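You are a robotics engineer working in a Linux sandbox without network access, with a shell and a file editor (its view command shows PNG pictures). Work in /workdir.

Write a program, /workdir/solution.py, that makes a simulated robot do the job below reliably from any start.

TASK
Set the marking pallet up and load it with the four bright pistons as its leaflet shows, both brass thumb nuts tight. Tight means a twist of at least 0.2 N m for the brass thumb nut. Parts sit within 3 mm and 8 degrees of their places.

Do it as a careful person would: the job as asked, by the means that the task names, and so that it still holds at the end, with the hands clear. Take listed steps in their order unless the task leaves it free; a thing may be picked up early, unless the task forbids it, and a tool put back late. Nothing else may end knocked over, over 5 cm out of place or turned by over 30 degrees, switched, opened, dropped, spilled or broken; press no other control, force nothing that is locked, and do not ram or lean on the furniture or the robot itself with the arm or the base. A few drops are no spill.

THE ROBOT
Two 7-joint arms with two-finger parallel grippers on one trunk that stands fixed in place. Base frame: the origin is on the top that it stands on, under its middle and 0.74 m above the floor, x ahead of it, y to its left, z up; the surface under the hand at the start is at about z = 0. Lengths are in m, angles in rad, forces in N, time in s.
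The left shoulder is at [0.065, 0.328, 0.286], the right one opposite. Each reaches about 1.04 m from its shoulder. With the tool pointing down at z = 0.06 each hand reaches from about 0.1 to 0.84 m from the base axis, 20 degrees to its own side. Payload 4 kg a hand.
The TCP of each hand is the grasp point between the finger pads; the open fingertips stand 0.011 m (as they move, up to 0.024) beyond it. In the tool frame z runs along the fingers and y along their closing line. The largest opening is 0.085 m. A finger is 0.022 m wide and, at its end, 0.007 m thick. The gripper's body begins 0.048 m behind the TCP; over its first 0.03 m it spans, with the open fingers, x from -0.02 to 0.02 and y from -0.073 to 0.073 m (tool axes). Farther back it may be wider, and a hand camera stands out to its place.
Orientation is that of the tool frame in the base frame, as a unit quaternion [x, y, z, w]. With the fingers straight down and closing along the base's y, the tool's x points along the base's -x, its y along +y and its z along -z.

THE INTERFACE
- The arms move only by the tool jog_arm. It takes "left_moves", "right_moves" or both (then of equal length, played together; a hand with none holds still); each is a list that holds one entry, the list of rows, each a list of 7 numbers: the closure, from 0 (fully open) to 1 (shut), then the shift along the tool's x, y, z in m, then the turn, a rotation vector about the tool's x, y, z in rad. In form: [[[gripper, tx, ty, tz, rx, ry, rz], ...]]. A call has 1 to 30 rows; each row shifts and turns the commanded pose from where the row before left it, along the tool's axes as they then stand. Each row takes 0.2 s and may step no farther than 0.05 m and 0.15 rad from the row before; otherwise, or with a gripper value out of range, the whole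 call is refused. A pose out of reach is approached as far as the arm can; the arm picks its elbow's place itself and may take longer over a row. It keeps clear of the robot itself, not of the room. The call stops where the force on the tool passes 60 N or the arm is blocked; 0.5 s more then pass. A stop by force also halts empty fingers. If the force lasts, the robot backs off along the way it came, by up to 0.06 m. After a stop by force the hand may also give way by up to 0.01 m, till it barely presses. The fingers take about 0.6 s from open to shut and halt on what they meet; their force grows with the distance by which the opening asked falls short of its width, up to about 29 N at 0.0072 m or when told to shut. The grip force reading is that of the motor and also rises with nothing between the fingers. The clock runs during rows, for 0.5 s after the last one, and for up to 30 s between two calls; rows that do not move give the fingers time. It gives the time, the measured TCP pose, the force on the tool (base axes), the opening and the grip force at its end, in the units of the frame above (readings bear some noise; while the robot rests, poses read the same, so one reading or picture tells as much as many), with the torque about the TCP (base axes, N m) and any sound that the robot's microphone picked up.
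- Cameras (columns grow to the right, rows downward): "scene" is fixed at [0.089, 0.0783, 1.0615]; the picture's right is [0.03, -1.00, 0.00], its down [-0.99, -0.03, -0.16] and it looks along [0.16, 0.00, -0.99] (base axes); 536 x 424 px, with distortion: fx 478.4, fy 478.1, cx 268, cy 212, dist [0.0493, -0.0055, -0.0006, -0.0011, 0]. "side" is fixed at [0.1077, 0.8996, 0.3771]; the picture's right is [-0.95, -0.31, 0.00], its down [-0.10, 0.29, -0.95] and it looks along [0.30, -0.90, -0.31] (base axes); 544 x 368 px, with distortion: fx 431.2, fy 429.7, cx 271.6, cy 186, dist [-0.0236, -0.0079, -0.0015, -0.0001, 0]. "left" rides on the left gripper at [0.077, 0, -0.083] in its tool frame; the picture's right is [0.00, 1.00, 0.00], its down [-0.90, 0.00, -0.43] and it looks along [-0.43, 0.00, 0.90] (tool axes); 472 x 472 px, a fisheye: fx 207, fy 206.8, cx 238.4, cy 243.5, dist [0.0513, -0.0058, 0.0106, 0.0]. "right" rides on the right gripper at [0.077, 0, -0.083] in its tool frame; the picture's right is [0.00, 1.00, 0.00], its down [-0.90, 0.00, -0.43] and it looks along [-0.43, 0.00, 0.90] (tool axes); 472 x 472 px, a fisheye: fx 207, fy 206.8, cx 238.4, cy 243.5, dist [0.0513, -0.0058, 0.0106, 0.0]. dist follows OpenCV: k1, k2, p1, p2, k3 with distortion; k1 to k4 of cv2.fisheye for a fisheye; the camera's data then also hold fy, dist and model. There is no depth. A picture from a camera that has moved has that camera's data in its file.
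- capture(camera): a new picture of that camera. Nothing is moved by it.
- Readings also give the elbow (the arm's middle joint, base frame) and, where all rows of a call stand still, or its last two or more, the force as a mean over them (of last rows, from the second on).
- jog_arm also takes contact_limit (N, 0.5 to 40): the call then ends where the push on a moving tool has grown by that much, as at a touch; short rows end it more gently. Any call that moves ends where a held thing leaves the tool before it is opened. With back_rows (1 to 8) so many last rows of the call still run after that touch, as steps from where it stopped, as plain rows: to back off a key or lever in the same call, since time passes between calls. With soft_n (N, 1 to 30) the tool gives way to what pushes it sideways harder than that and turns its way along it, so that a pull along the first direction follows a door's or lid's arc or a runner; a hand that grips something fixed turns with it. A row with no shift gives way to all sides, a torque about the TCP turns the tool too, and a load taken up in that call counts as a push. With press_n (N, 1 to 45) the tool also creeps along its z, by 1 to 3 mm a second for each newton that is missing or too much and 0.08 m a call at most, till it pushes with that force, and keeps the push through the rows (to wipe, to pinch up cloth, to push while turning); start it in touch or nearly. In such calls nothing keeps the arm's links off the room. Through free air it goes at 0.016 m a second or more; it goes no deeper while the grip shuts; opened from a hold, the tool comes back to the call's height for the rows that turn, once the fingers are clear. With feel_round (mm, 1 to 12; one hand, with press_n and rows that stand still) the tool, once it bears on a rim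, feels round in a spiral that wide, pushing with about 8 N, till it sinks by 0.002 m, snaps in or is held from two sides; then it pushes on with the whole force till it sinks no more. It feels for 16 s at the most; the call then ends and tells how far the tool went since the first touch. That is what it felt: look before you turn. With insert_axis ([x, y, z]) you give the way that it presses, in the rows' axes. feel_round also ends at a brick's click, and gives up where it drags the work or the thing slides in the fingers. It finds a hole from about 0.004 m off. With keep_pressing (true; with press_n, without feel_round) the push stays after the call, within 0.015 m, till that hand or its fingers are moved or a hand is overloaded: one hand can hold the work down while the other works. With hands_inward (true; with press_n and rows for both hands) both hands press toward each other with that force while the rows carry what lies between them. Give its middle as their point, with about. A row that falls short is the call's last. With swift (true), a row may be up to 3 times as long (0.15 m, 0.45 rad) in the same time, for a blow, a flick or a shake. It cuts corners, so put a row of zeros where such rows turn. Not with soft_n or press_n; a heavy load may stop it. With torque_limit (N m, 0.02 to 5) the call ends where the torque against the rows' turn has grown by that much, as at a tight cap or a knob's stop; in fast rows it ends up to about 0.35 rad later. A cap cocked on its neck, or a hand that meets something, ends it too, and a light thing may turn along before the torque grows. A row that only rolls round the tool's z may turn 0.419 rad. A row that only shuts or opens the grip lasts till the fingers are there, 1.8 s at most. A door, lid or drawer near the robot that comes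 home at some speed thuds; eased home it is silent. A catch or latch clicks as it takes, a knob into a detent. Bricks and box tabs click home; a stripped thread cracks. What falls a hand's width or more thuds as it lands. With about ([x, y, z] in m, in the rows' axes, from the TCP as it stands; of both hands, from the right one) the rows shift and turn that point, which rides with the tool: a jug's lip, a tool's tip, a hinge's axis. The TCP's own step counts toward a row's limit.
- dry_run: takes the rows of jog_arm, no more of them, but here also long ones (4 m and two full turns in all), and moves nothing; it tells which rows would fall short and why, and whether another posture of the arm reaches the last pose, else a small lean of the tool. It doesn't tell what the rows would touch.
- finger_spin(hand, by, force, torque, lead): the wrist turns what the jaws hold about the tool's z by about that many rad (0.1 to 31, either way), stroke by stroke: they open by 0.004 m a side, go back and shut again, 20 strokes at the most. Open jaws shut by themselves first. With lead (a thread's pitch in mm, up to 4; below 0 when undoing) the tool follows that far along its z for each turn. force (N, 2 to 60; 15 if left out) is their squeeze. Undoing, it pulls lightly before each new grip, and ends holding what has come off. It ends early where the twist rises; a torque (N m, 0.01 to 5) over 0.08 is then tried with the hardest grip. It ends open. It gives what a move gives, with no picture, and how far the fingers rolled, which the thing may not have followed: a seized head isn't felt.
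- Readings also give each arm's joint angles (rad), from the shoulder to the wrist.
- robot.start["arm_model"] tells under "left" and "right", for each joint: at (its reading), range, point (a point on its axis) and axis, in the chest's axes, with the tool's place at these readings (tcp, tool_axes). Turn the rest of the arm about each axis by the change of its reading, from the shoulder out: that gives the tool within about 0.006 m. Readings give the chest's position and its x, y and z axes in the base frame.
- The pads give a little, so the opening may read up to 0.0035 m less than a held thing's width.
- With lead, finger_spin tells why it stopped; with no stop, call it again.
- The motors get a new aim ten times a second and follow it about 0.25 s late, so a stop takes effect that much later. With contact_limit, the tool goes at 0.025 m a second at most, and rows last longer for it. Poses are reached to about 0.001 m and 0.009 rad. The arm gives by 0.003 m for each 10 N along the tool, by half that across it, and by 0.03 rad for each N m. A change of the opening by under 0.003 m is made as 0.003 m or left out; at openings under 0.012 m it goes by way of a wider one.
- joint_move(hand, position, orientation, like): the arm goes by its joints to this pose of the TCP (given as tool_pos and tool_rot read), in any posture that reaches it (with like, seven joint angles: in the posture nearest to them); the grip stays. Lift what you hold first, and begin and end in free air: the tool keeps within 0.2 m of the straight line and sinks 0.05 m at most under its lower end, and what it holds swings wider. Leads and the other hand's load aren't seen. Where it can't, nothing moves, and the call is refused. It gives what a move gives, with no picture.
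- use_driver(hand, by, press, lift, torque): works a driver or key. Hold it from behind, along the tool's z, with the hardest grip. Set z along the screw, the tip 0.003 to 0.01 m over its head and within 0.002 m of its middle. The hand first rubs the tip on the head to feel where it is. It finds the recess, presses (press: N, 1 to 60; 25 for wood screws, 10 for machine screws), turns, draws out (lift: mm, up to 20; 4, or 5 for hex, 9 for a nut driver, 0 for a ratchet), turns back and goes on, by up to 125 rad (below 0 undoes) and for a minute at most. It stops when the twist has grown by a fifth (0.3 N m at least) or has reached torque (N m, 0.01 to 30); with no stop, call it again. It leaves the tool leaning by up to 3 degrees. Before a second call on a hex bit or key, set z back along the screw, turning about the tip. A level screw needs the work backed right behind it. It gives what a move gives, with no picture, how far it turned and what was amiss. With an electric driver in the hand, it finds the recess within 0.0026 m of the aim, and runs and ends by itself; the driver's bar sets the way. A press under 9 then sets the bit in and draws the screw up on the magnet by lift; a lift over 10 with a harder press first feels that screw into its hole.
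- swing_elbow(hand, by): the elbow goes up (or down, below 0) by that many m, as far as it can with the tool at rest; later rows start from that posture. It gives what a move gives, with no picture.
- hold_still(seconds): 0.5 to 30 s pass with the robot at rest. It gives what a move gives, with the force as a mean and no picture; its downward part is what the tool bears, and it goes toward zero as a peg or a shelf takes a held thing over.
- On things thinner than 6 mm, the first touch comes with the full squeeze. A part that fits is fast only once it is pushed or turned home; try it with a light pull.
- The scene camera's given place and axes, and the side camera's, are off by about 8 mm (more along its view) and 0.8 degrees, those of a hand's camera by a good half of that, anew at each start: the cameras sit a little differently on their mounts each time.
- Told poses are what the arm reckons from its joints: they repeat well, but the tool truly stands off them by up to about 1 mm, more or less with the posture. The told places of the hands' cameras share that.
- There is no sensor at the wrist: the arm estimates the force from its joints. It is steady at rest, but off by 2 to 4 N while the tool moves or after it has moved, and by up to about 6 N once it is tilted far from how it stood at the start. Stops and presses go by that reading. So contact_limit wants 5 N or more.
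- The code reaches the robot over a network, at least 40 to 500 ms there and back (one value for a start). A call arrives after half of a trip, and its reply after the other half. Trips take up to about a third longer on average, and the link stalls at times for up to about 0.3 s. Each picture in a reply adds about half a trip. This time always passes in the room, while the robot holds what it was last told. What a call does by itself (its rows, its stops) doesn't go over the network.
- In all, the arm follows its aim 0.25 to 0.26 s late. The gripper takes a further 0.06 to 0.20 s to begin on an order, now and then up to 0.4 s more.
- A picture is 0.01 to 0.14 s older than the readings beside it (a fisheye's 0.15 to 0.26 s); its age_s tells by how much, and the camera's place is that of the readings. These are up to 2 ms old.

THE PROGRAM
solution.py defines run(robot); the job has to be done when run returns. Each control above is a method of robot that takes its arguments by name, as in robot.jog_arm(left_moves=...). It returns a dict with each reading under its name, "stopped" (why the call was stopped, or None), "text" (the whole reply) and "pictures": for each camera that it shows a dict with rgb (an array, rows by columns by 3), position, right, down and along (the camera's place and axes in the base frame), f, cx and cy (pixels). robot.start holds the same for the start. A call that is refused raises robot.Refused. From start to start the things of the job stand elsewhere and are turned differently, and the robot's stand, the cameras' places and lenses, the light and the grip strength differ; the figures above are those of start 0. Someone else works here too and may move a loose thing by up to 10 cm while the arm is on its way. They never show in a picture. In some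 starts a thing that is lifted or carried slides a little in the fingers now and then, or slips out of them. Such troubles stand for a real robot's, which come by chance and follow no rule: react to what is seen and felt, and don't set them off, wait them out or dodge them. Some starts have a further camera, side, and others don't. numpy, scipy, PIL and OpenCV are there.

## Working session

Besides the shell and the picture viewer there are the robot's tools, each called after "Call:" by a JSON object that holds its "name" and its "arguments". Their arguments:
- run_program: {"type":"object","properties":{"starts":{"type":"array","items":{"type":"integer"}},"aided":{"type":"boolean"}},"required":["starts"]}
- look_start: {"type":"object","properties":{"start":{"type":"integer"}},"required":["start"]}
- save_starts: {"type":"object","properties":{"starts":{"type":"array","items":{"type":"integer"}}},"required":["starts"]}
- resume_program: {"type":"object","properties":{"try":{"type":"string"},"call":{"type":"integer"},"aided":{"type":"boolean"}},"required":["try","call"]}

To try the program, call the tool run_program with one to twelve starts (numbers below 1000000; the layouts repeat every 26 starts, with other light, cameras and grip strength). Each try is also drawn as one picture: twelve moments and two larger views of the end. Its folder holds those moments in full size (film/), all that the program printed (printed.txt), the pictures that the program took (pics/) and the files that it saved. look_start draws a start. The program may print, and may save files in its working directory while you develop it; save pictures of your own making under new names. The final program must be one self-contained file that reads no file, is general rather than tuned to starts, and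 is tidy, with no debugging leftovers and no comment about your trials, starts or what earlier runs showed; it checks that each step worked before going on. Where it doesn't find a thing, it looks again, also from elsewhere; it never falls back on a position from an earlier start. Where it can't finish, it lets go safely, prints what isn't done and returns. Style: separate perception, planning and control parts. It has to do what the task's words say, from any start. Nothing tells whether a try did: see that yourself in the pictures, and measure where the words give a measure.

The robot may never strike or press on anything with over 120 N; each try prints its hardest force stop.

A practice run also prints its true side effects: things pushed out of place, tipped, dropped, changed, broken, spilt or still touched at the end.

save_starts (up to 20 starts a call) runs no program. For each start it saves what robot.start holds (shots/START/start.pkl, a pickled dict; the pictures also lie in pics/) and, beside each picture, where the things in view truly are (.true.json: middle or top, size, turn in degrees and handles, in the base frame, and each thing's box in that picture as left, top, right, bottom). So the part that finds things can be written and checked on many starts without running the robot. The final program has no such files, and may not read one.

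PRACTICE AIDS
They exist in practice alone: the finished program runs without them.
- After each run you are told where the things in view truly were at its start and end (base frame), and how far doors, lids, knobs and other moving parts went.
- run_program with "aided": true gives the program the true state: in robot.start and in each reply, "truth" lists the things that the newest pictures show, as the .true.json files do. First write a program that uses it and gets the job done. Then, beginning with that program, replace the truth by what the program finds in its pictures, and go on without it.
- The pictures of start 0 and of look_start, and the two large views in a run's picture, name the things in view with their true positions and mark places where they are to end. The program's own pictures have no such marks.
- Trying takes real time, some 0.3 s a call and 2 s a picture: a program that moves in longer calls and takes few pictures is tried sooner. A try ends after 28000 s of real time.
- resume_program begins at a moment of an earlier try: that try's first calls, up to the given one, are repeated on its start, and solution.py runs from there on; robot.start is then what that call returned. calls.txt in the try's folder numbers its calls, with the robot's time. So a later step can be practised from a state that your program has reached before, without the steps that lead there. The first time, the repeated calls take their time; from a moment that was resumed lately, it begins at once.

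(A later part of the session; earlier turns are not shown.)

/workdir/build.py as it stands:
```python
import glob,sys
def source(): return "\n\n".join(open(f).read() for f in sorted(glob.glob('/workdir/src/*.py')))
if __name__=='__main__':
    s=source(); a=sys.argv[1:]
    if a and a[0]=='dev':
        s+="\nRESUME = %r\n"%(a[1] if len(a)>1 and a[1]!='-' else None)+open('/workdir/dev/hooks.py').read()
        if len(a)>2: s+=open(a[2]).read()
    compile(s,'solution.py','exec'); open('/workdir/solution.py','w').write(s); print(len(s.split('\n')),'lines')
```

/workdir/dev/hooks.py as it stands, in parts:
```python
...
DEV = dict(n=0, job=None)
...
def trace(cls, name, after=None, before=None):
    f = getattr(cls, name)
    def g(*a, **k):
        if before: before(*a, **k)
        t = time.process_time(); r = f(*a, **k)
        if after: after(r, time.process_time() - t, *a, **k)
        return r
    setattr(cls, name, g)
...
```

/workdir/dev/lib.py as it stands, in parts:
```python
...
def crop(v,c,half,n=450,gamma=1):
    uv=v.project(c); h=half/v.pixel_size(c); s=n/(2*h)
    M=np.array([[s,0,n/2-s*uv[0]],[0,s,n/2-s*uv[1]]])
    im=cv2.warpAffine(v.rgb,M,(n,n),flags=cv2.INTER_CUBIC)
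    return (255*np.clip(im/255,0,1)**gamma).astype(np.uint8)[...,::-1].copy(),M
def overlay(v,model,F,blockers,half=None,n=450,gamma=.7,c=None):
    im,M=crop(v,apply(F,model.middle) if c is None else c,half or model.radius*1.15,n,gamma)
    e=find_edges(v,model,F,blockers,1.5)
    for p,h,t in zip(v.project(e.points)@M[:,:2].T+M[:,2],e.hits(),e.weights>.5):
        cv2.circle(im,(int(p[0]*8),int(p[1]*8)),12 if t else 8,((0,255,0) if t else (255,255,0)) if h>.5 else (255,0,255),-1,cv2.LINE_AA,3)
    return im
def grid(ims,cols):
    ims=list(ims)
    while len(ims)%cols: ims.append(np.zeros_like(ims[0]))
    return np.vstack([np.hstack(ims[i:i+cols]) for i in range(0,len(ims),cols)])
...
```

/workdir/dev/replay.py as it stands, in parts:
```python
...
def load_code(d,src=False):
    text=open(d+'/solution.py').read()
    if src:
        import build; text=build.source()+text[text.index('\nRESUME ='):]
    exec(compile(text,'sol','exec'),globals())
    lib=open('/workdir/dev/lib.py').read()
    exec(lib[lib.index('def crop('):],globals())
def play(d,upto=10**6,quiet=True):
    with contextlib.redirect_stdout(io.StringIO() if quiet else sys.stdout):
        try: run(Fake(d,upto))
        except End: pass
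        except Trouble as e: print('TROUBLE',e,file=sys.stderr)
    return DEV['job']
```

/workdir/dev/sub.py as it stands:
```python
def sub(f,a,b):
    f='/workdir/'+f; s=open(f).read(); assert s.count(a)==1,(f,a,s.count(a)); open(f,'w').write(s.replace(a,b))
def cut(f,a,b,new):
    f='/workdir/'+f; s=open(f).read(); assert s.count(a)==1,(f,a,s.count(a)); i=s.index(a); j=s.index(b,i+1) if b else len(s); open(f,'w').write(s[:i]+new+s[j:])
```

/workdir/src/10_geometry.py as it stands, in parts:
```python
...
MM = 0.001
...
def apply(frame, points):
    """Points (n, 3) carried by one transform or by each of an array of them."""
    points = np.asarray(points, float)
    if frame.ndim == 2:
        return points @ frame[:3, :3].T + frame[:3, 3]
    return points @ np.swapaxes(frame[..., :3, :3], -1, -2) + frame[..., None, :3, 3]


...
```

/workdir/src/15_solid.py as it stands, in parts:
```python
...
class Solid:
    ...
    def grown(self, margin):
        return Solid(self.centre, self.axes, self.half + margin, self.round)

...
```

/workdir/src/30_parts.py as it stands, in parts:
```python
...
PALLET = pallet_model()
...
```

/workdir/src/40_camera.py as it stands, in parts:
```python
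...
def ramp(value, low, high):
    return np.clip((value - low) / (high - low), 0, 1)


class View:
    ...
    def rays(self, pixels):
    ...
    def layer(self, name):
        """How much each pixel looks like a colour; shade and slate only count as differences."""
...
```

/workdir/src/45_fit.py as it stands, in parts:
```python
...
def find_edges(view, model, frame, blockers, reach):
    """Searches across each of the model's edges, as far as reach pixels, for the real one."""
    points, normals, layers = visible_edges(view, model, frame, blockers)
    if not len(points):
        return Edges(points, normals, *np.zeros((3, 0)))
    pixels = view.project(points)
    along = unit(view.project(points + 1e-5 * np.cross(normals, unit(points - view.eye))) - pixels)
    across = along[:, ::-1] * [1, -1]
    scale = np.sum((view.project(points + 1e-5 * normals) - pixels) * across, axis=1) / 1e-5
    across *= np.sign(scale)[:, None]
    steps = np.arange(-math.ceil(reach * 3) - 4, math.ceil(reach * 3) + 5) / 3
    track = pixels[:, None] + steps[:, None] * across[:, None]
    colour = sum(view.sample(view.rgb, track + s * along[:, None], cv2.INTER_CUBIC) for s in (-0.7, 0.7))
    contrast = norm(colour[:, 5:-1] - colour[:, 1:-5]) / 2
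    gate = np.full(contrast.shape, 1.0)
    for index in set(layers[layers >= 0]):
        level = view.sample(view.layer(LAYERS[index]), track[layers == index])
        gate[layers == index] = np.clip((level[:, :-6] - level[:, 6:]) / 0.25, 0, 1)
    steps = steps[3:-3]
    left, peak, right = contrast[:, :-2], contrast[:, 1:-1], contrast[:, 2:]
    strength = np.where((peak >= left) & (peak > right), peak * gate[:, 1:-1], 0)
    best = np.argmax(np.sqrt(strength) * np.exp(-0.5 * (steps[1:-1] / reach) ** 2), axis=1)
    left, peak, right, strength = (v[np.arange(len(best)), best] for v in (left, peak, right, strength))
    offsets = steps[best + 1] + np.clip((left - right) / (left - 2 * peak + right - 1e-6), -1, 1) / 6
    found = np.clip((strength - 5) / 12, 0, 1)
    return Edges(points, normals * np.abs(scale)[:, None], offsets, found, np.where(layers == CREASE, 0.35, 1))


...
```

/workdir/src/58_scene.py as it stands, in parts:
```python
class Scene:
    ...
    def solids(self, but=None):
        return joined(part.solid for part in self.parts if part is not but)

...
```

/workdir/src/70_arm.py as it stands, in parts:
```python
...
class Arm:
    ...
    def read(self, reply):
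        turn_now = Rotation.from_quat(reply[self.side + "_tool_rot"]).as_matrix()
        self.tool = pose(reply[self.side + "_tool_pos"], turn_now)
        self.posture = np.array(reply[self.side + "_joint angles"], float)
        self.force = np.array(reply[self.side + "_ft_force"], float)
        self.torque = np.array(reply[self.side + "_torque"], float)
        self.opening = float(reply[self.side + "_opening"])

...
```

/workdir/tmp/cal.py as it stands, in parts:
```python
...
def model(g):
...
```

```bash
cd /workdir && cut -c1-220 runs/014_start17/printed.txt | grep -v "capture$" | sed -n 1,175p
```

```text
== STATE 106 index pin
== PICK index pin (178.9 118.9 16.0) yaw 0.6 tilt 0.0 sc 1.05 gr 0.55 S left cost 0.7 pitch 8 goal 1.4s
  #107 l joint  [184.8 108.6 113. ] e F[-0.5 -0.9  0.3] op 21.8 t 217 
  #108 l jog_a  [184.9 108.3 113. ] e[-0.1  0.  -0.4] F[-0.3 -1.   0.5] op 40.0 t 218 
     focus index pin (178.2 119.2 16.0) yaw 0.7 tilt 0.0 sc 0.95 gr 0.91 S d [-0.7  0.2  0. ] r [0. 0. 0.]
  #110 l jog_a  [184.9 108.3 113. ] e[ 0.5 -0.2 -0.4] F[-0.1 -1.   0.5] op 40.0 t 219 
  #111 l jog_a {'contact_limit': 9} [179.5 117.   43.4] e[ 0.   0.1 -0.7] F[-1.5  0.7  1.6] op 40.0 t 223 
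     focus index pin (178.9 119.7 16.0) yaw 0.6 tilt 0.0 sc 0.89 gr 0.61 S d [0.7 0.5 0. ] r [-0. -0. -0.]
  #113 l jog_a  [179.6 116.9  43.6] e[ 0.1 -0.  -0.5] F[-1.3  0.6  1.8] op 14.1 t 224 
  #114 l jog_a  [179.1 116.9 164.4] e[-0.4 -0.   0.3] F[-1.   0.6 -1.1] op 14.1 t 226 
== PUT (271.8 15.1 24.0) yaw -102.7 tilt 0.0 cost 0.5
  #115 l joint  [269.2  14.2 162.9] e F[-0.8  0.9  0.3] op 14.1 t 232 
  #116 l jog_a  [269.2  14.3 163. ] e[-0.   0.  -0.4] F[-0.8  0.9  0.3] op 14.1 t 233 
     held sup 0.85 n 64 shift [-0.1  0.9  0.8] rot [-0.3 -0.9 -0. ]
     pallet sup 0.92 n 247 d [ 0.4 -0.   0.3] r [ 0.  -0.1 -0. ]
  #118 l jog_a  [269.3  13.8 162.9] e[-0.2  0.4 -0.5] F[-0.6  1.5 -0.1] op 14.1 t 234 
  #119 l jog_a  [268.7  13.8  75.5] e[-0.8  0.4  0.3] F[-0.9  0.3  1.6] op 14.1 t 236 
     held sup 0.87 n 66 shift [ 0.3 -0.1  0.1] rot [ 0.2  0.1 -0.1]
     pallet sup 0.93 n 177 d [0.3 0.2 0.2] r [-0. -0. -0.]
     tab hole off by [ 0.4 -0.9 -0.1]
  #121 l jog_a  [270.   12.9  70.1] e[-0.3  0.4 -0.2] F[-1.3  1.   1.1] op 14.1 t 237 
  #122 l jog_a {'contact_limit': 8.0} [270.4  13.1  64.7] e[0.1 0.6 0.9] F[-1.1  0.3  0.7] op 14.1 t 238 
  #123 l jog_a  [269.8  14.4  63.6] e[-0.1  1.  -0.2] F[-0.9  0.2  0. ] op 14.1 t 239 
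  #124 l jog_a {'contact_limit': 8.0} [269.7  13.6  52.1] e[-0.2  0.2  1.8] F[-0.6  0.6  3.9] op 14.1 t 241 
  #125 l jog_a  [269.7  13.6  50.8] e[-0.2  0.2  0.5] F[-0.9  0.1  1.2] op 22.9 t 242 
  #126 l jog_a  [270.2  13.9 101. ] e[0.3 0.5 0.7] F[-1.5 -0.2 -1.5] op 22.9 t 244 
     seated index pin (271.5 14.4 24.0) yaw -102.4 tilt 0.2 sc 0.86 gr 0.83 S vs release d [ 0.4 -0.3  0. ] r [0.  0.2 0. ] vs goal d [ 0.3 -0.4  0. ] r [0.1 0.1 0. ]
     pallet sup 0.95 n 192 d [0.  0.2 0.1] r [-0. -0. -0.]
  #128 l jog_a  [270.2  13.9 164.5] e[0.3 0.5 1.1] F[-0.1  0.5 -1.2] op 22.9 t 245 
== STATE 128 index pin
== PICK index pin (162.3 198.5 16.0) yaw 2.7 tilt 0.0 sc 0.97 gr 0.92 S left cost 1.4 pitch 22 goal 1.9s
  #129 l joint  [178.8 169.6 108.2] e F[-1.4  0.   0.7] op 22.9 t 252 
  #130 l jog_a  [178.8 169.5 108.1] e[-0.2 -0.1 -0.2] F[-1.2  0.2  0.9] op 39.6 t 254 
     focus index pin (162.6 197.3 16.0) yaw 2.8 tilt 0.0 sc 1.03 gr 0.91 S d [ 0.3 -1.2  0. ] r [-0.   0.   0.1]
  #132 l jog_a  [179.1 168.7 107.9] e[-0.2  0.2 -0.4] F[-1.2  1.   0.7] op 39.6 t 255 
  #133 l jog_a {'contact_limit': 9} [166.3 191.4  42.4] e[ 0.1  0.2 -1. ] F[-0.7 -0.7  1.7] op 39.6 t 259 
     focus index pin (162.3 198.6 16.0) yaw 2.8 tilt 0.0 sc 0.93 gr 0.61 S d [-0.3  1.3  0. ] r [-0.  0.  0.]
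  #135 l jog_a  [166.  192.3  42.5] e[ 0.2 -0.2 -0.9] F[-0.5 -1.   1. ] op 39.6 t 260 
  #136 l jog_a  [166.  192.2  42.5] e[ 0.2 -0.3 -0.9] F[-0.5 -1.   1. ] op 14.1 t 261 
  #137 l jog_a  [165.6 192.3 162.8] e[-0.2 -0.2 -0.6] F[-1.3  0.  -1.6] op 14.1 t 263 
== PUT (268.8 94.7 24.0) yaw -72.7 tilt 0.0 cost 0.6
  #138 l joint  [263.5  89.  162.5] e F[-0.6  1.5 -0.5] op 14.1 t 266 
  #139 l jog_a  [263.5  89.3 162.6] e[-0.1 -0.3  0.1] F[-0.6  1.5 -0.5] op 14.1 t 267 
     held sup 0.71 n 51 shift [-0.1  0.3  0.4] rot [ 0.   0.4 -0. ]
     pallet sup 0.92 n 266 d [ 0.   0.1 -0.3] r [ 0.  -0.1  0.1]
  #141 l jog_a  [263.5  89.1 162.4] e[-0.1  0.  -0.1] F[-0.4  1.4 -0.4] op 14.1 t 268 
  #142 l jog_a  [263.1  89.6  73.7] e[-0.5  0.5 -0.1] F[-0.1  0.6  1.2] op 14.1 t 270 
     held sup 0.60 n 50 shift [-0.2 -0.5 -0.2] rot [ 0.1  0.3 -0.1]
     pallet sup 0.91 n 196 d [-0.5  0.   0.1] r [-0. -0. -0.]
     tab hole off by [-0.3  0.9 -0.3]
  #144 l jog_a  [262.8  90.3  69. ] e[-0.  -0.1  0.5] F[-0.6  0.7  1.5] op 14.1 t 272 
  #145 l jog_a {'contact_limit': 8.0} [263.   90.6  62.2] e[0.2 0.2 0.2] F[-0.4  0.8  2.4] op 14.1 t 273 
  #146 l jog_a  [263.4  89.4  62.3] e[ 0.3 -0.1  0.3] F[-0.3  1.5  1.8] op 14.1 t 274 
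  #147 l jog_a {'contact_limit': 8.0} [263.2  89.5  50.3] e[ 0.1 -0.   1.8] F[0.1 0.4 7.7] op 14.1 t 276 
  #148 l jog_a  [263.1  89.7  50.3] e[-0.   0.2  1.8] F[0.5 0.2 2.7] op 22.9 t 277 
  #149 l jog_a  [262.9  89.7  98.4] e[-0.2  0.2 -0.1] F[ 0.3  0.5 -1.7] op 22.9 t 279 
     seated index pin (267.9 94.7 23.9) yaw -72.6 tilt 0.1 sc 0.92 gr 0.79 S vs release d [-0.  -1.  -0.1] r [ 0.1  0.  -0. ] vs goal d [ 0.2 -1.  -0.1] r [ 0.1  0.  -0. ]
     pallet sup 0.91 n 224 d [ 0.   0.1 -0.5] r [0. 0. 0.]
  #151 l jog_a  [262.4  89.6 162.8] e[-0.7  0.1  0.3] F[-1.1  0.9 -0.8] op 22.9 t 280 
== STATE 151 index pin
== PICK index pin (493.8 -31.2 16.0) yaw -0.1 tilt 0.0 sc 0.93 gr 1.48 S left cost 0.6 pitch 0 goal 0.4s
  #152 l joint  [494.2 -31.4 113.6] e F[-1.5  0.5  0.4] op 22.9 t 283 
  #153 l jog_a  [494.2 -31.6 114. ] e[ 0.4 -0.4 -0.2] F[-1.4  0.3  0.1] op 39.6 t 284 
     focus index pin (492.9 -30.8 16.0) yaw -0.3 tilt 0.0 sc 0.96 gr 0.91 S d [-0.9  0.5  0. ] r [ 0.  -0.  -0.2]
  #155 l jog_a  [492.6 -30.3 114.1] e[-0.3  0.5 -0.1] F[0.  0.  0.2] op 39.6 t 286 
  #156 l jog_a {'contact_limit': 9} [493.2 -30.7  43.5] e[ 0.3  0.1 -0.7] F[-0.2  0.8  2.2] op 39.6 t 289 
     focus index pin (493.1 -30.3 16.0) yaw -0.5 tilt 0.0 sc 0.89 gr 0.61 S d [0.2 0.5 0. ] r [ 0.   0.  -0.2]
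  #158 l jog_a  [493.3 -30.8  43.8] e[ 0.4 -0.  -0.4] F[-0.2  0.7  2.4] op 14.1 t 291 
  #159 l jog_a  [492.8 -31.3 164.8] e[-0.1 -0.5  0.6] F[ 0.3 -1.5  0. ] op 14.1 t 293 
== PUT (432.8 101.5 24.0) yaw 77.3 tilt 0.0 cost 0.6
  #160 l joint  [433.2 101.6 163.7] e F[ 0.5 -0.2 -0.5] op 14.1 t 298 
  #161 l jog_a  [433.2 101.6 163.4] e[ 0.   0.1 -0.1] F[ 0.5 -0.3 -0.3] op 14.1 t 298 
     held sup 0.75 n 74 shift [-0.6  0.1  7.9] rot [ -0.1 -30.7  -0.7]
     pallet sup 0.67 n 181 d [ 0.6 -0.2  0.3] r [ 0.  -0.  -0.1]
  #163 l jog_a  [419.7 100.7 163.3] e[ 0.   0.1 -0.2] F[ 0.5  1.1 -0.7] op 14.1 t 300 
  #164 l jog_a  [419.9 100.3  78.4] e[ 0.2 -0.3 -0.7] F[1.3 0.  1.2] op 14.1 t 303 
     held sup 0.73 n 73 shift [ 0.2 -0.7 -0.3] rot [ 0.  -0.9  0. ]
     pallet sup 0.97 n 92 d [ 0.3 -0.2  0.5] r [ 0. -0. -0.]
     tab hole off by [ 0.2  0.3 -0. ]
  #166 l jog_a  [419.   98.9  73.4] e[-0.3 -1.1 -0.1] F[ 1.5 -0.5  1.8] op 14.1 t 304 
  #167 l jog_a {'contact_limit': 8.0} [419.6  98.9  66.4] e[ 0.3 -1.1 -0.6] F[-0.1  0.4  0.9] op 14.1 t 305 
  #168 l jog_a  [419.6  98.9  66.6] e[ 0.4 -0.8 -0.4] F[-0.2  0.5  1. ] op 14.1 t 306 
  #169 l jog_a {'contact_limit': 8.0} [419.6  98.8  62.5] e[ 0.4 -0.9  9. ] F[0.  0.8 1.3] op 14.1 t 308 stopped in row 6: TOUCH
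  #170 l jog_a {'press_n': 10, 'feel_round': 3.0} [414.6  98.4  54.7] e[-4.6 -1.3 -7.8] F[1.3 0.7 0.1] op 13.7 t 313 went: [-0.0052, -0.0005, -0.007] | stopped in row 2: it sank and bears again, or is held from two sides
  #171 l jog_a {'contact_limit': 8.0} [415.   98.2  54.3] e[ 0.4 -0.2  0.8] F[1.6 0.9 1.5] op 13.7 t 314 
  #172 l jog_a  [414.8  98.7  53.6] e[0.2 0.3 0.1] F[1.2 1.1 0.5] op 22.9 t 314 
  #173 l jog_a  [414.5  98.  103.7] e[-0.1 -0.4  0.2] F[ 0.6  0.7 -1.1] op 22.9 t 316 
     seated index pin (431.8 102.3 24.0) yaw 77.7 tilt 0.1 sc 0.18 gr 0.92 S vs release d [1.1 1.1 0. ] r [-0.  0. -0.] vs goal d [1.3 0.8 0. ] r [-0.  0. -0.]
     pallet sup 0.94 n 98 d [-0.2  0.2  0.4] r [ 0. -0.  0.]
  #175 l jog_a  [414.4  97.9 164.5] e[-0.2 -0.5  1. ] F[ 0.8  1.4 -0.6] op 22.9 t 317 
== STATE 175 index pin
== PICK index pin (423.6 427.9 16.0) yaw 0.0 tilt 0.0 sc 0.83 gr 1.39 S left cost 1.0 pitch 0 goal 1.2s
  #176 l joint  [457.2 293.4 153.6] e F[-1.4 -0.6 -0.7] op 22.9 t 322 
  #177 l joint  [423.1 427.9 114.3] e F[-0.3 -0.2  0.2] op 22.9 t 325 
  #178 l jog_a  [423.1 427.9 114.3] e[-0.5 -0.   0.1] F[-0.2 -0.1  0.1] op 40.0 t 326 
     focus index pin (423.6 428.2 16.0) yaw 0.4 tilt 0.0 sc 1.01 gr 0.91 S d [0.  0.2 0. ] r [ 0.  -0.   0.4]
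  #180 l jog_a  [423.1 427.8 114.3] e[-0.5 -0.4  0.1] F[-0.1 -0.2  0.2] op 40.0 t 327 
  #181 l jog_a {'contact_limit': 9} [423.3 428.1  43.3] e[-0.3 -0.1 -0.9] F[ 0.2 -0.1  2. ] op 40.0 t 331 
     focus index pin (423.6 427.9 16.0) yaw 1.0 tilt 0.0 sc 0.86 gr 0.61 S d [ 0.  -0.3  0. ] r [ 0.  -0.   0.6]
  #183 l jog_a  [423.5 428.2  43.5] e[-0.1  0.  -0.7] F[ 0.3 -0.2  2.3] op 14.1 t 332 
  #184 l jog_a  [423.2 428.1 164.2] e[-0.4 -0.1 -0. ] F[-1.6  0.2 -1.7] op 14.1 t 335 
== PUT (435.9 21.1 24.0) yaw -87.7 tilt 0.0 cost 0.8
  #185 l joint  [435.7  21.1 162.7] e F[0.  1.6 1.3] op 14.1 t 338 
  #186 l jog_a  [435.9  21.3 163.2] e[-0.3  0.2 -0.1] F[0.  1.7 1.3] op 14.1 t 339 
     held sup 0.34 n 46 shift [ 0.1 -0.1 -0.1] rot [ 0.   0.3 -0. ]
     pallet sup 0.63 n 178 d [ 0.3 -0.1 -0.1] r [ 0.  -0.  -0.1]
  #188 l jog_a  [435.9  21.3 163.2] e[-0.2  0.4 -0.1] F[0.1 1.7 1.2] op 14.1 t 340 
  #189 l jog_a  [435.9  21.4  74.5] e[-0.2  0.5  0.2] F[-0.4  0.9  0.2] op 14.1 t 342 
     held sup 0.25 n 51 shift [ 0.  -0.6  0.2] rot [-0.   0.4  0. ]
     pallet sup 0.58 n 138 d [-0.8 -0.1  0.7] r [-0.   0.  -0.3]
     tab hole off by [-0.3  0.9 -0.2]
  #191 l jog_a  [436.   22.2  69.2] e[ 0.2  0.4 -0.1] F[-0.9  0.6  0.5] op 14.1 t 343 
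  #192 l jog_a {'contact_limit': 8.0} [435.9  22.2  63.6] e[0.1 0.4 0.8] F[-0.8  0.9  0.9] op 14.1 t 345 
  #193 l jog_a  [436.3  21.4  63.4] e[0.2 0.5 0.6] F[-1.5  1.2  0.4] op 14.1 t 346 
  #194 l jog_a {'contact_limit': 8.0} [436.2  21.2  51.7] e[0.1 0.3 2.4] F[-1.7  1.   5.4] op 14.1 t 348 
  #195 l jog_a  [436.1  21.3  51.6] e[-0.   0.4  2.3] F[-0.8  0.4  1.6] op 22.9 t 349 
  #196 l jog_a  [436.2  21.1  99.6] e[0.1 0.2 0.3] F[-0.5  0.  -0.7] op 22.9 t 351 
     seated index pin (435.6 21.2 23.8) yaw -87.8 tilt 0.0 sc 0.57 gr 0.85 S vs release d [-0.3 -0.3 -0.2] r [-0.  0. -0.] vs goal d [ 0.3  0.3 -0.2] r [ 0. -0.  0.]
     pallet sup 0.60 n 166 d [-0.   0.  -0.1] r [ 0.  -0.  -0.1]
  #198 l jog_a  [436.   21.1 164.5] e[-0.1  0.2  1.2] F[-0.2  0.  -1.6] op 22.9 t 352 
== STATE 198 index pin
== PICK index pin (431.8 102.3 24.0) yaw 77.7 tilt 0.1 sc 0.18 gr 0.92 S left cost 1.1 pitch 0 goal 0.6s
  #199 l joint  [431.6 102.2 124.8] e F[-0.7  1.   0.2] op 22.9 t 354 
  #200 l jog_a  [431.8 102.7 123.9] e[ 0.   0.4 -0.4] F[-0.6  0.5  0.4] op 39.6 t 355 
     focus index pin (419.7 101.3 18.0) yaw -0.0 tilt 0.0 sc 0.72 gr 0.96 S d [-3.6 11.6 -6. ] r [  0.1  -0.  -77.7]
== STATE 201 index pin
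== PICK index pin (419.7 101.3 18.0) yaw -0.0 tilt 0.0 sc 0.72 gr 0.96 S left cost 2.2 pitch 8 goal 0.7s
  #202 l joint  [410.6 101.6 116. ] e F[0.6 0.3 1.3] op 39.6 t 358 
  #203 l jog_a  [410.5 101.6 115.6] e[-0.4  0.3 -0.3] F[0.2 0.2 1.3] op 39.6 t 359 
     focus index pin (420.2 101.2 18.0) yaw -0.0 tilt 0.0 sc 0.84 gr 0.91 S d [ 0.5 -0.   0. ] r [-0. -0.  0.]
  #205 l jog_a  [411.4 101.1 115.8] e[ 0.  -0.1 -0.1] F[-0.6  0.7  0.7] op 39.6 t 360 
  #206 l jog_a {'contact_limit': 9} [420.9 101.1  46.4] e[-0.2 -0.1 -0.1] F[-0.5  0.7  1.5] op 39.6 t 363 
     focus index pin (419.6 101.2 18.0) yaw -0.0 tilt 0.0 sc 0.72 gr 0.63 S d [-0.6  0.  -0. ] r [ 0. -0.  0.]
  #208 l jog_a  [421.  100.4  46.7] e[-0.1 -0.8  0.2] F[-0.8 -1.3  1.1] op 18.5 t 365 
  #209 l jog_a  [421.1 101.5  46.2] e[ 0.   0.3 -0.3] F[-0.6  0.2  0.2] op 23.7 t 366 
  #210 l jog_a  [411.  102.  116.1] e[-0.4  0.8  0.2] F[-0.7  0.  -1. ] op 23.7 t 368 
== STATE 210 index pin
== PICK index pin (419.6 101.2 18.0) yaw -0.0 tilt 0.0 sc 0.72 gr 0.63 S left cost 2.3 pitch 8 goal 1.0s
  #211 l joint  [410.6 101.6 115.8] e F[-1.   0.2  0.1] op 23.7 t 378 
  #212 l jog_a  [410.6 101.6 115.9] e[-0.1  0.4  0. ] F[-1.1 -0.1  0. ] op 40.3 t 380 
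     focus index pin (425.0 101.8 18.0) yaw 0.4 tilt 0.0 sc 0.85 gr 0.90 S d [5.4 0.5 0. ] r [0.  0.  0.4]
  #214 l jog_a  [415.9 101.6 116. ] e[-0.3 -0.2  0.1] F[-2.2  0.7 -1. ] op 40.3 t 381 
  #215 l jog_a {'contact_limit': 9} [426.  102.   46.5] e[ 0.1  0.2 -0. ] F[-0.3  0.2  1.5] op 40.3 t 384 
     focus index pin (429.6 103.2 32.7) yaw -83.4 tilt 88.1 sc 0.78 gr 0.63 L d [ 4.6  1.4 14.7] r [ 70.4 -63.6 -65.5]
  #217 l jog_a  [416.4 101.7 115.9] e[ 0.2 -0.1  0. ] F[ 0.2  0.7 -0.6] op 40.3 t 387 
== STATE 217 index pin
== PICK index pin (429.6 103.2 32.7) yaw -83.4 tilt 88.1 sc 0.78 gr 0.63 L left cost 6.5 pitch 40 goal 1.6s
  #218 l joint  [357.8 124.8 216.3] e F[-0.1  1.2 -2.3] op 40.3 t 399 
  #219 l joint  [358.7  78.6  97.4] e F[0.7 0.3 0.4] op 40.3 t 404 
  #220 l jog_a  [358.8  78.7  97.6] e[0.4 0.2 0.1] F[0.8 0.4 0.3] op 40.3 t 405 
     focus index pin (431.2 102.7 31.6) yaw -84.5 tilt 92.9 sc 0.89 gr 0.93 L d [ 0.7 -1.  -1.5] r [ 4.9 -1.1  0. ]
  #222 l jog_a  [354.7  78.6  90.3] e[ 0.5 -0.2  0.4] F[0.4 0.6 0.8] op 40.3 t 407 
  #223 l jog_a {'contact_limit': 9} [409.2  95.8  49.3] e[0.5 0.2 0. ] F[0.1 0.9 0.6] op 40.3 t 410 
     focus index pin (431.9 103.2 29.7) yaw -82.3 tilt 93.4 sc 0.83 gr 0.64 L d [-0.4 -2.  -0.7] r [ 0.5  2.1 -0. ]
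  #225 l jog_a  [409.1  95.5  46.3] e[-0.4  0.3 -0.9] F[0.5 1.8 0.5] op 40.3 t 412 
  #226 l jog_a  [410.1  97.9  48.9] e[0.6 2.7 1.7] F[1.2 4.4 5.1] op 25.5 t 413 
  #227 l jog_a  [410.2  97.9  49. ] e[0.7 2.7 1.8] F[ 1.1  0.7 -0.4] op 25.5 t 414 
  #228 l jog_a  [354.4  79.3  90.1] e[0.2 0.5 0.2] F[ 0.9  0.6 -1.1] op 23.3 t 416 stopped in row 3: the held thing left the tool; the commanded pose is now the measured one
== STATE 228 index pin
== PICK index pin (431.9 103.2 29.7) yaw -82.3 tilt 93.4 sc 0.83 gr 0.64 L left cost 9.2 pitch 60 goal 2.4s
  #229 l joint  [354.2  80.  220.1] e F[ 1.1  0.2 -2.2] op 23.3 t 421 
  #230 l joint  [154.4  48.4  90. ] e F[-0.1  1.2 -0.1] op 23.3 t 424 
  #231 l joint  [230.8 -85.9 122.5] e F[-0.1  1.2  1.7] op 23.3 t 428 
  #232 l joint  [375.5  96.2 136.8] e F[ 1.1 -1.4  0.2] op 23.3 t 432 
  #233 l joint  [374.7  96.1 107.4] e F[0.8 0.2 1. ] op 23.3 t 434 
  #234 l jog_a  [374.8  96.1 107.3] e[-0.3  0.3 -0.1] F[0.8 0.3 1. ] op 40.3 t 435 
     + index pin (427.6 63.9 22.7) yaw -76.8 tilt 93.4 sc 0.85 gr 0.89 L
     - index pin (431.9 103.2 29.7) yaw -82.3 tilt 93.4 sc 0.83 gr 0.64 L
     focus index pin (431.9 103.2 29.7) yaw -82.3 tilt 93.4 sc 0.83 gr 0.64 L d [ 0. -0.  0.] r [0. 0. 0.]
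== STATE 235 index pin
found no way to grip the index pin
== STATE 235 index pin
found no way to grip the index pin
not done: index pin
real 153 s cpu 35 s calls 235
```

```bash
cd /workdir && cat > tmp/r.py <<'EOF'
exec(open('dev/replay.py').read())
d='runs/014_start17'; load_code(d)
REC=[];PAL=[]
def aft(r,t,sc,v,k,tool,hold): REC.append((DEV['n'],v,v.blockers,k,tool.copy(),hold.copy(),r))
trace(Scene,'find_held',aft)
trace(Scene,'follow_pallet',lambda r,t,sc,v: PAL.append((DEV['n'],v,v.blockers+sc.solids().grown(.5*MM),r.frame)))
j=play(d,upto=200)
ims=[]
for n,v,b,k,tool,hold,r in REC:
    if n in (162,187,190):
        c=apply(tool@hold,k.model.middle)
        ims.append(crop(v,c,.03,350,1)[0])
        ims.append(overlay(v,k.model,tool@hold,b,.03,350,c=c))
        ims.append(overlay(v,k.model,tool@r.frame,b,.03,350,c=c))
        im,M=crop(v,c,.03,350); ims.append(cv2.cvtColor((cv2.warpAffine(v.layer('yellow'),M,(350,350))*255).astype(np.uint8),cv2.COLOR_GRAY2BGR))
        e=find_edges(v,k.model,tool@hold,b,3); print(n,e.offsets.round(1),e.found.round(1))
cv2.imwrite('tmp/a.png',grid(ims,4))
ims=[overlay(v,PALLET,F,b,.2,700,gamma=1,c=v.eye+v.rays(v.centre)*.15) for n,v,b,F in PAL if n in (162,187)]
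cv2.imwrite('tmp/b.png',grid(ims,2))
EOF
time python3 tmp/r.py
```

```text
162 [-0.6 -0.2  0.2  0.5  0.3  0.4  0.7  0.4  1.2  0.5  0.8  1.   0.6  0.3  0.1 -0.  -0.5 -3.2 -3.2 -3.2 -3.2 -3.2 -3.2 -3.2 -3.2 -3.2 -3.2 -3.2 -3.2 -3.2 -2.8 -2.8 -3.2  2.5  0.2  0.3  0.7  0.7  1.   1.1  1.2  1.   1.2
  1.   1.   1.   1.   1.  -3.2  0.2  0.4  0.4  0.3  0.3  0.5  0.6  0.2  0.1 -0.4 -0.4 -0.2  0.2  0.3  0.4  0.4  0.3 -0.3 -0.7] [1.  1.  1.  1.  1.  1.  1.  1.  1.  1.  1.  1.  1.  1.  1.  1.  1.  0.  0.  0.  0.  0.  0.  0.  0.  0.  0.  0.  0.  0.  0.  0.  0.  0.2 1.  1.  1.  1.  1.  1.  1.  1.  1.  1.  1.  1.  1.  1.  0.  1.  1.  1.  1.  1.
 1.  1.  1.  1.  1.  1.  1.  1.  1.  1.  1.  1.  1.  1. ]
187 [-0.7 -1.8  0.7 -3.2 -3.   1.3  1.   1.2  1.3  0.8  1.3  1.1 -3.   0.6  0.3  0.2  2.6  0.4  0.3  0.5  0.8  1.1  1.2  1.1  1.1  1.   0.8  0.8  0.8  0.9  1.   1.5 -3.2 -3.2 -3.2 -3.2 -3.2 -3.2 -3.2 -3.2 -3.2 -3.2 -3.2
 -3.2 -3.2 -3.2 -3.2 -3.2  0.4  0.7  0.5  0.3  0.2 -0.1 -0.1 -0.2  0.3 -0.3 -0.3 -0.1 -0.1  0.   0.3  0.3  0.3  0.3 -0.6] [0.4 0.5 0.3 0.  0.  0.  1.  1.  1.  1.  1.  0.2 0.  1.  1.  1.  0.  1.  1.  1.  1.  1.  1.  1.  1.  1.  1.  1.  1.  1.  1.  0.  0.  0.  0.  0.  0.  0.  0.  0.  0.  0.  0.  0.  0.  0.  0.  0.  1.  1.  1.  1.  1.  1.
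 1.  1.  1.  1.  1.  1.  1.  1.  1.  1.  1.  1.  1. ]
190 [-2.8 -0.7 -3.2 -3.2 -3.2  0.1  0.3  0.3  1.   1.2  0.7  0.8 -2.8 -3.2 -3.2  0.4  1.8  1.1  1.   0.9  0.9  1.2  1.5  1.4  1.5  1.4  1.2  1.2  0.9  0.7  0.6  1.7 -3.  -3.  -2.9 -2.8 -3.  -3.  -3.2 -2.8 -3.1 -3.2 -3.2
 -3.2 -3.2 -3.2 -3.2 -3.2  2.2  2.3  2.1 -0.2  0.2 -0.3  0.6 -0.9 -0.4 -2.2 -2.1 -2.1 -0.4 -0.3 -0.  -0.  -0.1 -0.3 -0.4] [0.  0.  0.  0.  0.  0.8 1.  1.  1.  1.  1.  0.3 0.  0.  0.  0.3 0.  1.  1.  1.  1.  1.  1.  1.  1.  1.  1.  1.  1.  1.  1.  0.5 0.  0.  0.  0.  0.  0.  0.  0.  0.  0.  0.  0.  0.  0.  0.  0.  1.  1.  1.  1.  1.  1.
 0.7 1.  1.  1.  1.  1.  1.  1.  1.  1.  1.  1.  1. ]
real	0m9.811s
user	0m9.497s
sys	0m0.506s
```

View /workdir/tmp/a.png

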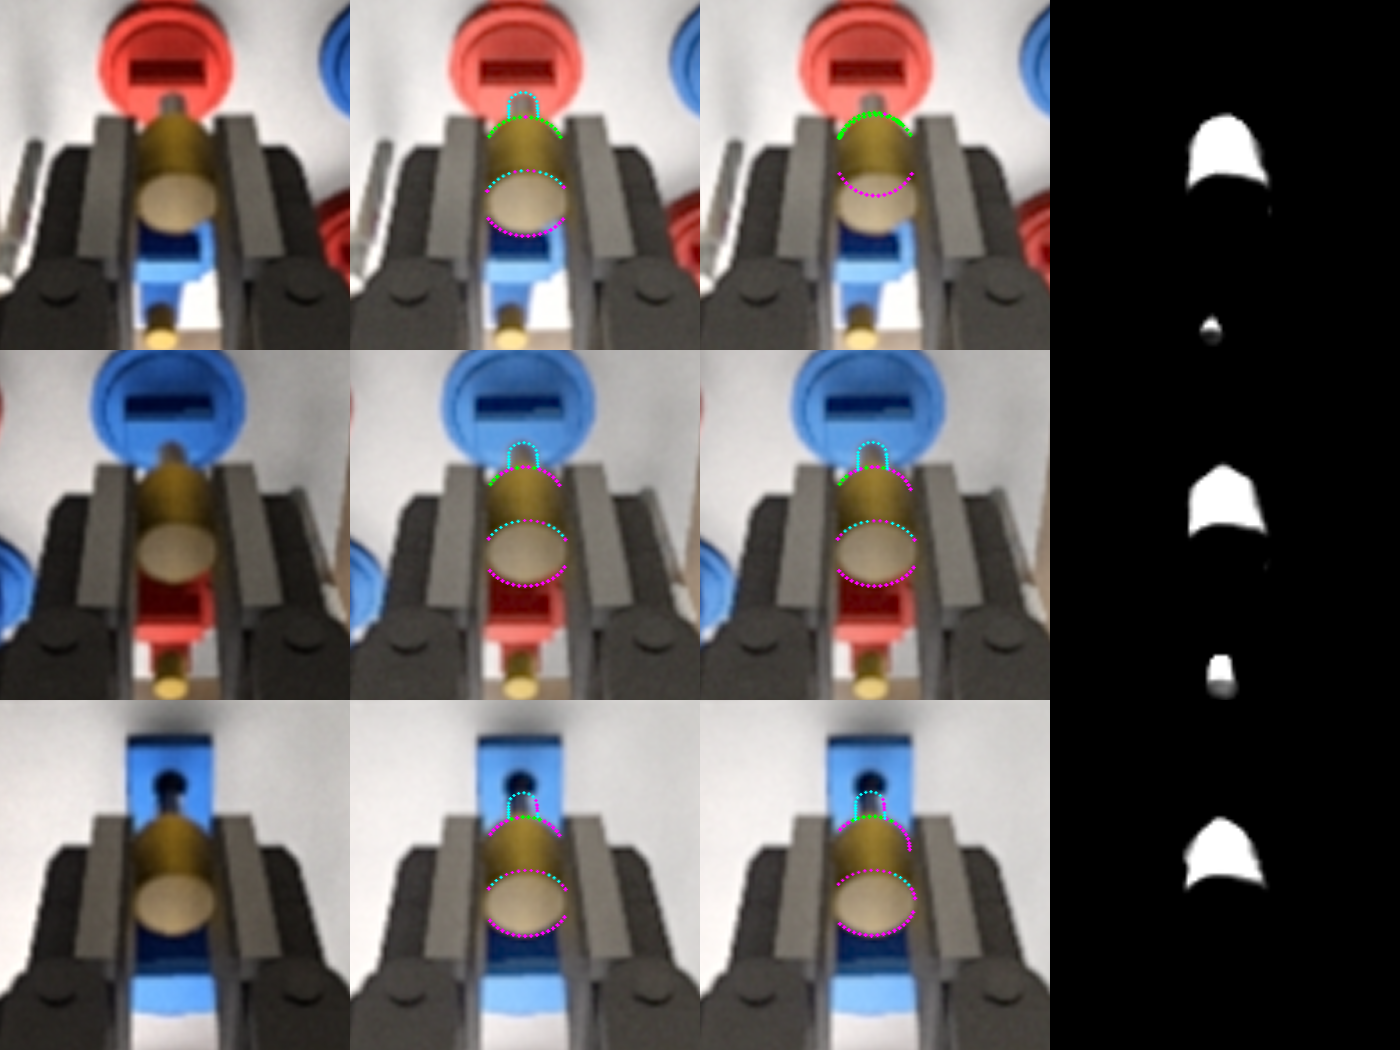

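View /workdir/tmp/b.png

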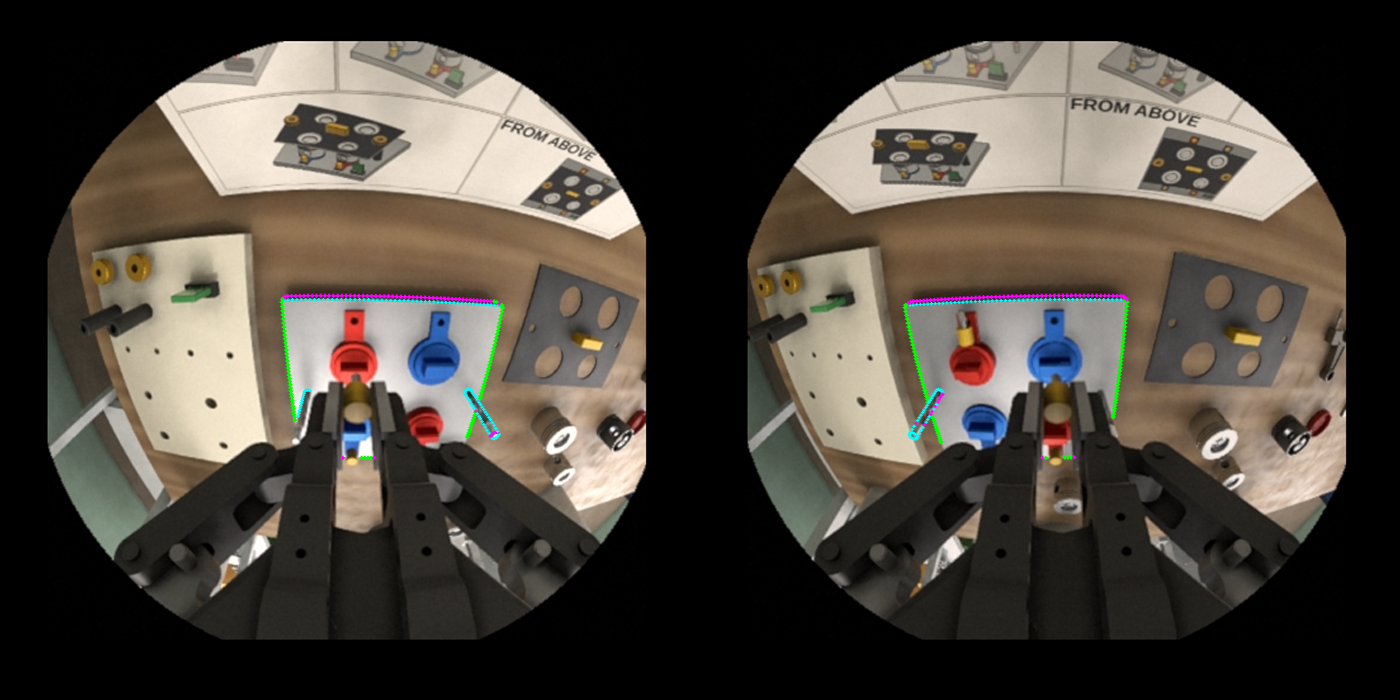

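```bash
cd /workdir && python3 - <<'EOF'
exec(open('dev/sub.py').read())
f='src/45_fit.py'
sub(f,'''        gate[layers == index] = np.clip((level[:, :-6] - level[:, 6:]) / 0.25, 0, 1)
''','''        gate[layers == index] = np.clip((level[:, :-6] - level[:, 6:]) / 0.25, 0.3, 1)
''')
sub(f,'''    left, peak, right, strength = (v[np.arange(len(best)), best] for v in (left, peak, right, strength))
''','''    left, peak, right, strength, gate = (v[np.arange(len(best)), best]
                                         for v in (left, peak, right, strength, gate[:, 1:-1]))
''')
sub(f,'found = np.clip((strength - 5) / 12, 0, 1)','found = ramp(strength, 5, 17) * (0.65 + 0.35 * gate)')
sub(f,'''as far as reach pixels, for the real one."""''','''as far as reach pixels, for the real one.

    An edge with the wrong colour behind it counts less but still counts, for gloss and shade hide colours.
    """''')
EOF
cat > tmp/r.py <<'EOF'
exec(open('dev/replay.py').read())
d='runs/014_start17'; load_code(d,True)
j=play(d,upto=200,quiet=False)
EOF
python3 tmp/r.py | grep -v "^  #" | cut -c1-150 | head -60; python3 build.py dev /workdir/runs/014_start17/state_151.pkl
```

```text
== PICK index pin (178.9 118.9 16.0) yaw 0.6 tilt 0.0 sc 1.05 gr 0.55 S left cost 0.7 pitch 8 goal 1.4s
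     focus index pin (178.2 119.2 16.0) yaw 0.7 tilt 0.0 sc 0.95 gr 0.91 S d [-0.7  0.2  0. ] r [-0. -0.  0.]
     focus index pin (178.9 119.7 16.0) yaw 0.7 tilt 0.0 sc 0.89 gr 0.61 S d [0.7 0.5 0. ] r [ 0.  0. -0.]
== PUT (271.8 15.1 24.0) yaw -102.7 tilt 0.0 cost 0.5
     held sup 0.85 n 67 shift [-0.1  0.7  0.7] rot [-0.2 -0.9 -0. ]
     pallet sup 0.91 n 247 d [ 0.4 -0.   0.3] r [ 0.  -0.1 -0. ]
     held sup 0.88 n 63 shift [0.3 0.1 0.1] rot [ 0.2  0.  -0.1]
     pallet sup 0.93 n 177 d [0.3 0.2 0.2] r [ 0. -0. -0.]
     tab hole off by [ 0.4 -0.9 -0.1]
     seated index pin (271.5 14.4 24.0) yaw -102.4 tilt 0.2 sc 0.90 gr 0.83 S vs release d [ 0.4 -0.3  0. ] r [0.  0.2 0. ] vs goal d [ 0.3 -0.4  0. ]
     pallet sup 0.95 n 192 d [0.  0.2 0.1] r [-0. -0. -0.]
== PICK index pin (162.3 198.5 16.0) yaw 2.7 tilt 0.0 sc 0.97 gr 0.92 S left cost 1.4 pitch 22 goal 1.9s
     focus index pin (162.6 197.4 16.0) yaw 2.7 tilt 0.0 sc 1.02 gr 0.91 S d [ 0.2 -1.1  0. ] r [-0.  -0.  -0.1]
     focus index pin (162.3 198.6 16.0) yaw 2.7 tilt 0.0 sc 0.93 gr 0.61 S d [-0.3  1.3  0. ] r [0. 0. 0.]
== PUT (268.8 94.7 24.0) yaw -72.7 tilt 0.0 cost 0.6
     held sup 0.70 n 51 shift [-0.   0.3  0.4] rot [ 0.   0.3 -0. ]
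     pallet sup 0.93 n 266 d [ 0.   0.1 -0.3] r [ 0.  -0.1  0.1]
     held sup 0.63 n 50 shift [-0.2 -0.5 -0.1] rot [ 0.1  0.3 -0.1]
     pallet sup 0.92 n 196 d [-0.5  0.1  0.1] r [-0. -0.  0.]
     tab hole off by [-0.3  0.9 -0.3]
     seated index pin (267.8 94.7 23.9) yaw -72.8 tilt 0.1 sc 0.92 gr 0.79 S vs release d [-0.  -1.  -0.1] r [ 0.1  0.  -0. ] vs goal d [ 0.2 -1.  -0.
     pallet sup 0.91 n 224 d [ 0.   0.1 -0.6] r [0. 0. 0.]
== PICK index pin (493.8 -31.2 16.0) yaw -0.1 tilt 0.0 sc 0.93 gr 1.48 S left cost 0.6 pitch 0 goal 0.4s
     focus index pin (492.9 -30.8 16.0) yaw -0.3 tilt 0.0 sc 0.96 gr 0.91 S d [-0.9  0.5  0. ] r [-0.  -0.  -0.2]
     focus index pin (493.1 -30.3 16.0) yaw -0.5 tilt 0.0 sc 0.89 gr 0.61 S d [0.2 0.5 0. ] r [-0.   0.  -0.1]
== PUT (432.8 101.5 24.0) yaw 77.3 tilt 0.0 cost 0.6
     held sup 0.74 n 45 shift [-0.1 -0.   1. ] rot [-0.  -0.6  0. ]
     pallet sup 0.66 n 181 d [ 0.6 -0.2  0.3] r [ 0.  -0.  -0.1]
     held sup 0.67 n 48 shift [ 0.8 -0.4 -1.3] rot [ 0.1  0.2 -0.2]
     pallet sup 0.97 n 92 d [ 0.3 -0.2  0.5] r [ 0. -0. -0.]
     tab hole off by [ 0.1  0.3 -0. ]
DIVERGED at 174 capture jog_arm
2246 lines
```

Call:
{"name": "resume_program", "arguments": {"try": "014_start17", "call": 151}}

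```text
start 17: the program ran to its end; ended at 384 s after 73 calls; force stops 0; side effects: none; picture: runs/015_start17/film.png
truly, at the start (base frame, m): marking pallet middle [0.352, 0.058, 0.045], turned -88.0 degrees; blue spigot middle [0.256, 0.426, 0.016], turned 111.0 degrees; index pin middle [0.179, 0.119, 0.016], turned 155.0 degrees; wide bright piston middle [0.292, -0.191, 0.023], turned -122.0 degrees; red spigot middle [0.255, 0.249, 0.031], turned 0.0 degrees; index pin middle [0.424, 0.428, 0.016], turned -127.0 degrees; narrow bright piston middle [0.168, -0.009, 0.02], turned -28.0 degrees; red spigot middle [0.113, 0.117, 0.018], turned -16.0 degrees; index pin middle [0.162, 0.198, 0.016], turned 119.0 degrees; narrow bright piston middle [0.191, -0.27, 0.02], turned -58.0 degrees; blue spigot middle [0.325, 0.251, 0.027], turned 0.0 degrees; index pin middle [0.493, -0.031, 0.016], turned 171.0 degrees; wide bright piston middle [0.071, -0.099, 0.023], turned 90.0 degrees; spacer sleeve middle [0.438, 0.37, 0.046], turned -90.0 degrees; spacer sleeve middle [0.438, 0.322, 0.046], turned -90.0 degrees; mask plate middle [0.426, -0.19, 0.013], turned -93.0 degrees
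truly, at the end (base frame, m): marking pallet middle [0.352, 0.058, 0.045], turned -88.0 degrees; blue spigot middle [0.298, 0.096, 0.025], turned -88.0 degrees; index pin middle [0.272, 0.014, 0.024], turned 52.0 degrees; wide bright piston middle [0.394, 0.018, 0.047], turned -85.0 degrees; red spigot middle [0.405, 0.1, 0.029], turned 92.0 degrees; index pin middle [0.436, 0.021, 0.024], turned 146.0 degrees; narrow bright piston middle [0.168, -0.009, 0.02], turned -28.0 degrees; red spigot middle [0.3, 0.016, 0.029], turned -87.0 degrees; index pin middle [0.268, 0.095, 0.024], turned 43.0 degrees; narrow bright piston middle [0.191, -0.27, 0.02], turned -58.0 degrees; blue spigot middle [0.406, 0.02, 0.025], turned 93.0 degrees; index pin middle [0.433, 0.101, 0.024], turned -111.0 degrees; wide bright piston middle [0.071, -0.099, 0.023], turned 90.0 degrees; spacer sleeve middle [0.438, 0.37, 0.046], turned -90.0 degrees; spacer sleeve middle [0.438, 0.322, 0.046], turned -90.0 degrees; mask plate middle [0.426, -0.19, 0.013], turned -93.0 degrees
7] e[ 0.2 -0.5  0.1] F[-0.2 -0.4 -0.3] op 52.2 t 359 
  #208 l jog_a  [393.3  18.8  97.5] e[-0.3  0.1 -0.1] F[-0.2  0.3  0.8] op 52.2 t 361 
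  #209 capture
     held sup 0.73 n 249 shift [-0.1  0.  -0.1] rot [ 0.1  0.1 -0. ]
     pallet sup 0.82 n 224 d [-0.2 -0.3  0.2] r [ 0.   0.  -0.1]
  #210 l jog_a  [393.2  18.7  93.1] e[-0.4 -0.1  0.6] F[ 0.2 -0.1  1.1] op 52.2 t 362 
  #211 l jog_a {'contact_limit': 8.0} [394.4  18.2  73. ] e[ 0.8 -0.6  2.5] F[-0.4  1.5  5.6] op 52.2 t 364 
  #212 l jog_a  [394.3  18.2  72.9] e[ 0.7 -0.6  2.4] F[-0.1  0.7  1.8] op 61.1 t 366 
  #213 l jog_a  [393.3  18.5 120.8] e[-0.3 -0.3  0.3] F[-0.9  0.4 -0.4] op 61.4 t 368 
  #214 capture
     seated wide piston (393.6 18.9 24.3) yaw 92.3 tilt 0.7 sc 0.74 gr 0.94 S vs release d [-0.4 -0.   0.3] r [ 0.6 -0.4  0.1] vs goal d [-0.4 -0.   0.3] r [ 0.6 -0.4  0.1]
     pallet sup 0.85 n 267 d [0.  0.  0.2] r [-0.  0.  0.]
  #215 l jog_a  [393.4  19.5 169.2] e[-0.2  0.7  0.6] F[-1.6  0.5 -1.1] op 61.4 t 369 
== STATE 215 wide piston
== PICK wide piston (264.9 -369.7 0.0) yaw 24.0 tilt 0.0 sc 0.79 gr 1.11 S left cost 0.6 pitch 8 goal 0.6s
  #216 l joint  [ 259.9 -359.1  117.9] e F[1.2 1.5 1.2] op 61.1 t 373 
  #217 l jog_a  [ 259.9 -359.2  118.2] e[-0.4  0.  -0.3] F[1.2 1.1 1.1] op 78.4 t 374 
  #218 capture
     focus wide piston (264.7 -370.0 0.0) yaw 68.0 tilt 0.0 sc 0.76 gr 0.83 S d [-0.3 -0.2 -0. ] r [-0. -0. 44.]
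== STATE 218 wide piston
== PICK wide piston (264.7 -370.0 0.0) yaw 68.0 tilt 0.0 sc 0.76 gr 0.83 S left cost 1.1 pitch 8 goal 1.9s
  #219 l joint  [ 255.5 -362.5  118.5] e F[-0.7 -0.7 -0.1] op 78.4 t 379 
  #220 l jog_a  [ 255.6 -362.7  118.8] e[0.  0.4 0.3] F[-0.6 -0.7 -0.1] op 78.4 t 380 
  #221 capture
     focus wide piston (264.8 -369.9 0.0) yaw 21.5 tilt 0.0 sc 0.84 gr 0.83 S d [ 0.1 -0.1  0. ] r [  0.   -0.  -46.6]
== STATE 221 wide piston
== PICK wide piston (264.8 -369.9 0.0) yaw 21.5 tilt 0.0 sc 0.84 gr 0.83 S left cost 0.4 pitch 8 goal 0.1s
  #222 l joint  [ 260.3 -359.9  119.2] e F[-0.4  0.3  0.3] op 78.4 t 383 
  #223 l jog_a  [ 260.4 -359.6  118.6] e[-0.3 -0.4  0.1] F[-0.5  0.5  0.8] op 78.4 t 384 
  #224 capture
     focus wide piston (264.8 -370.0 0.0) yaw 67.2 tilt 0.0 sc 0.72 gr 0.84 S d [-0. -0.  0.] r [-0.  -0.  45.7]
== STATE 224 wide piston
found no way to grip the wide piston
== STATE 224 wide piston
found no way to grip the wide piston
== STATE 224 wide piston
found no way to grip the wide piston
not done: wide piston
real 73 s cpu 10 s calls 224
```

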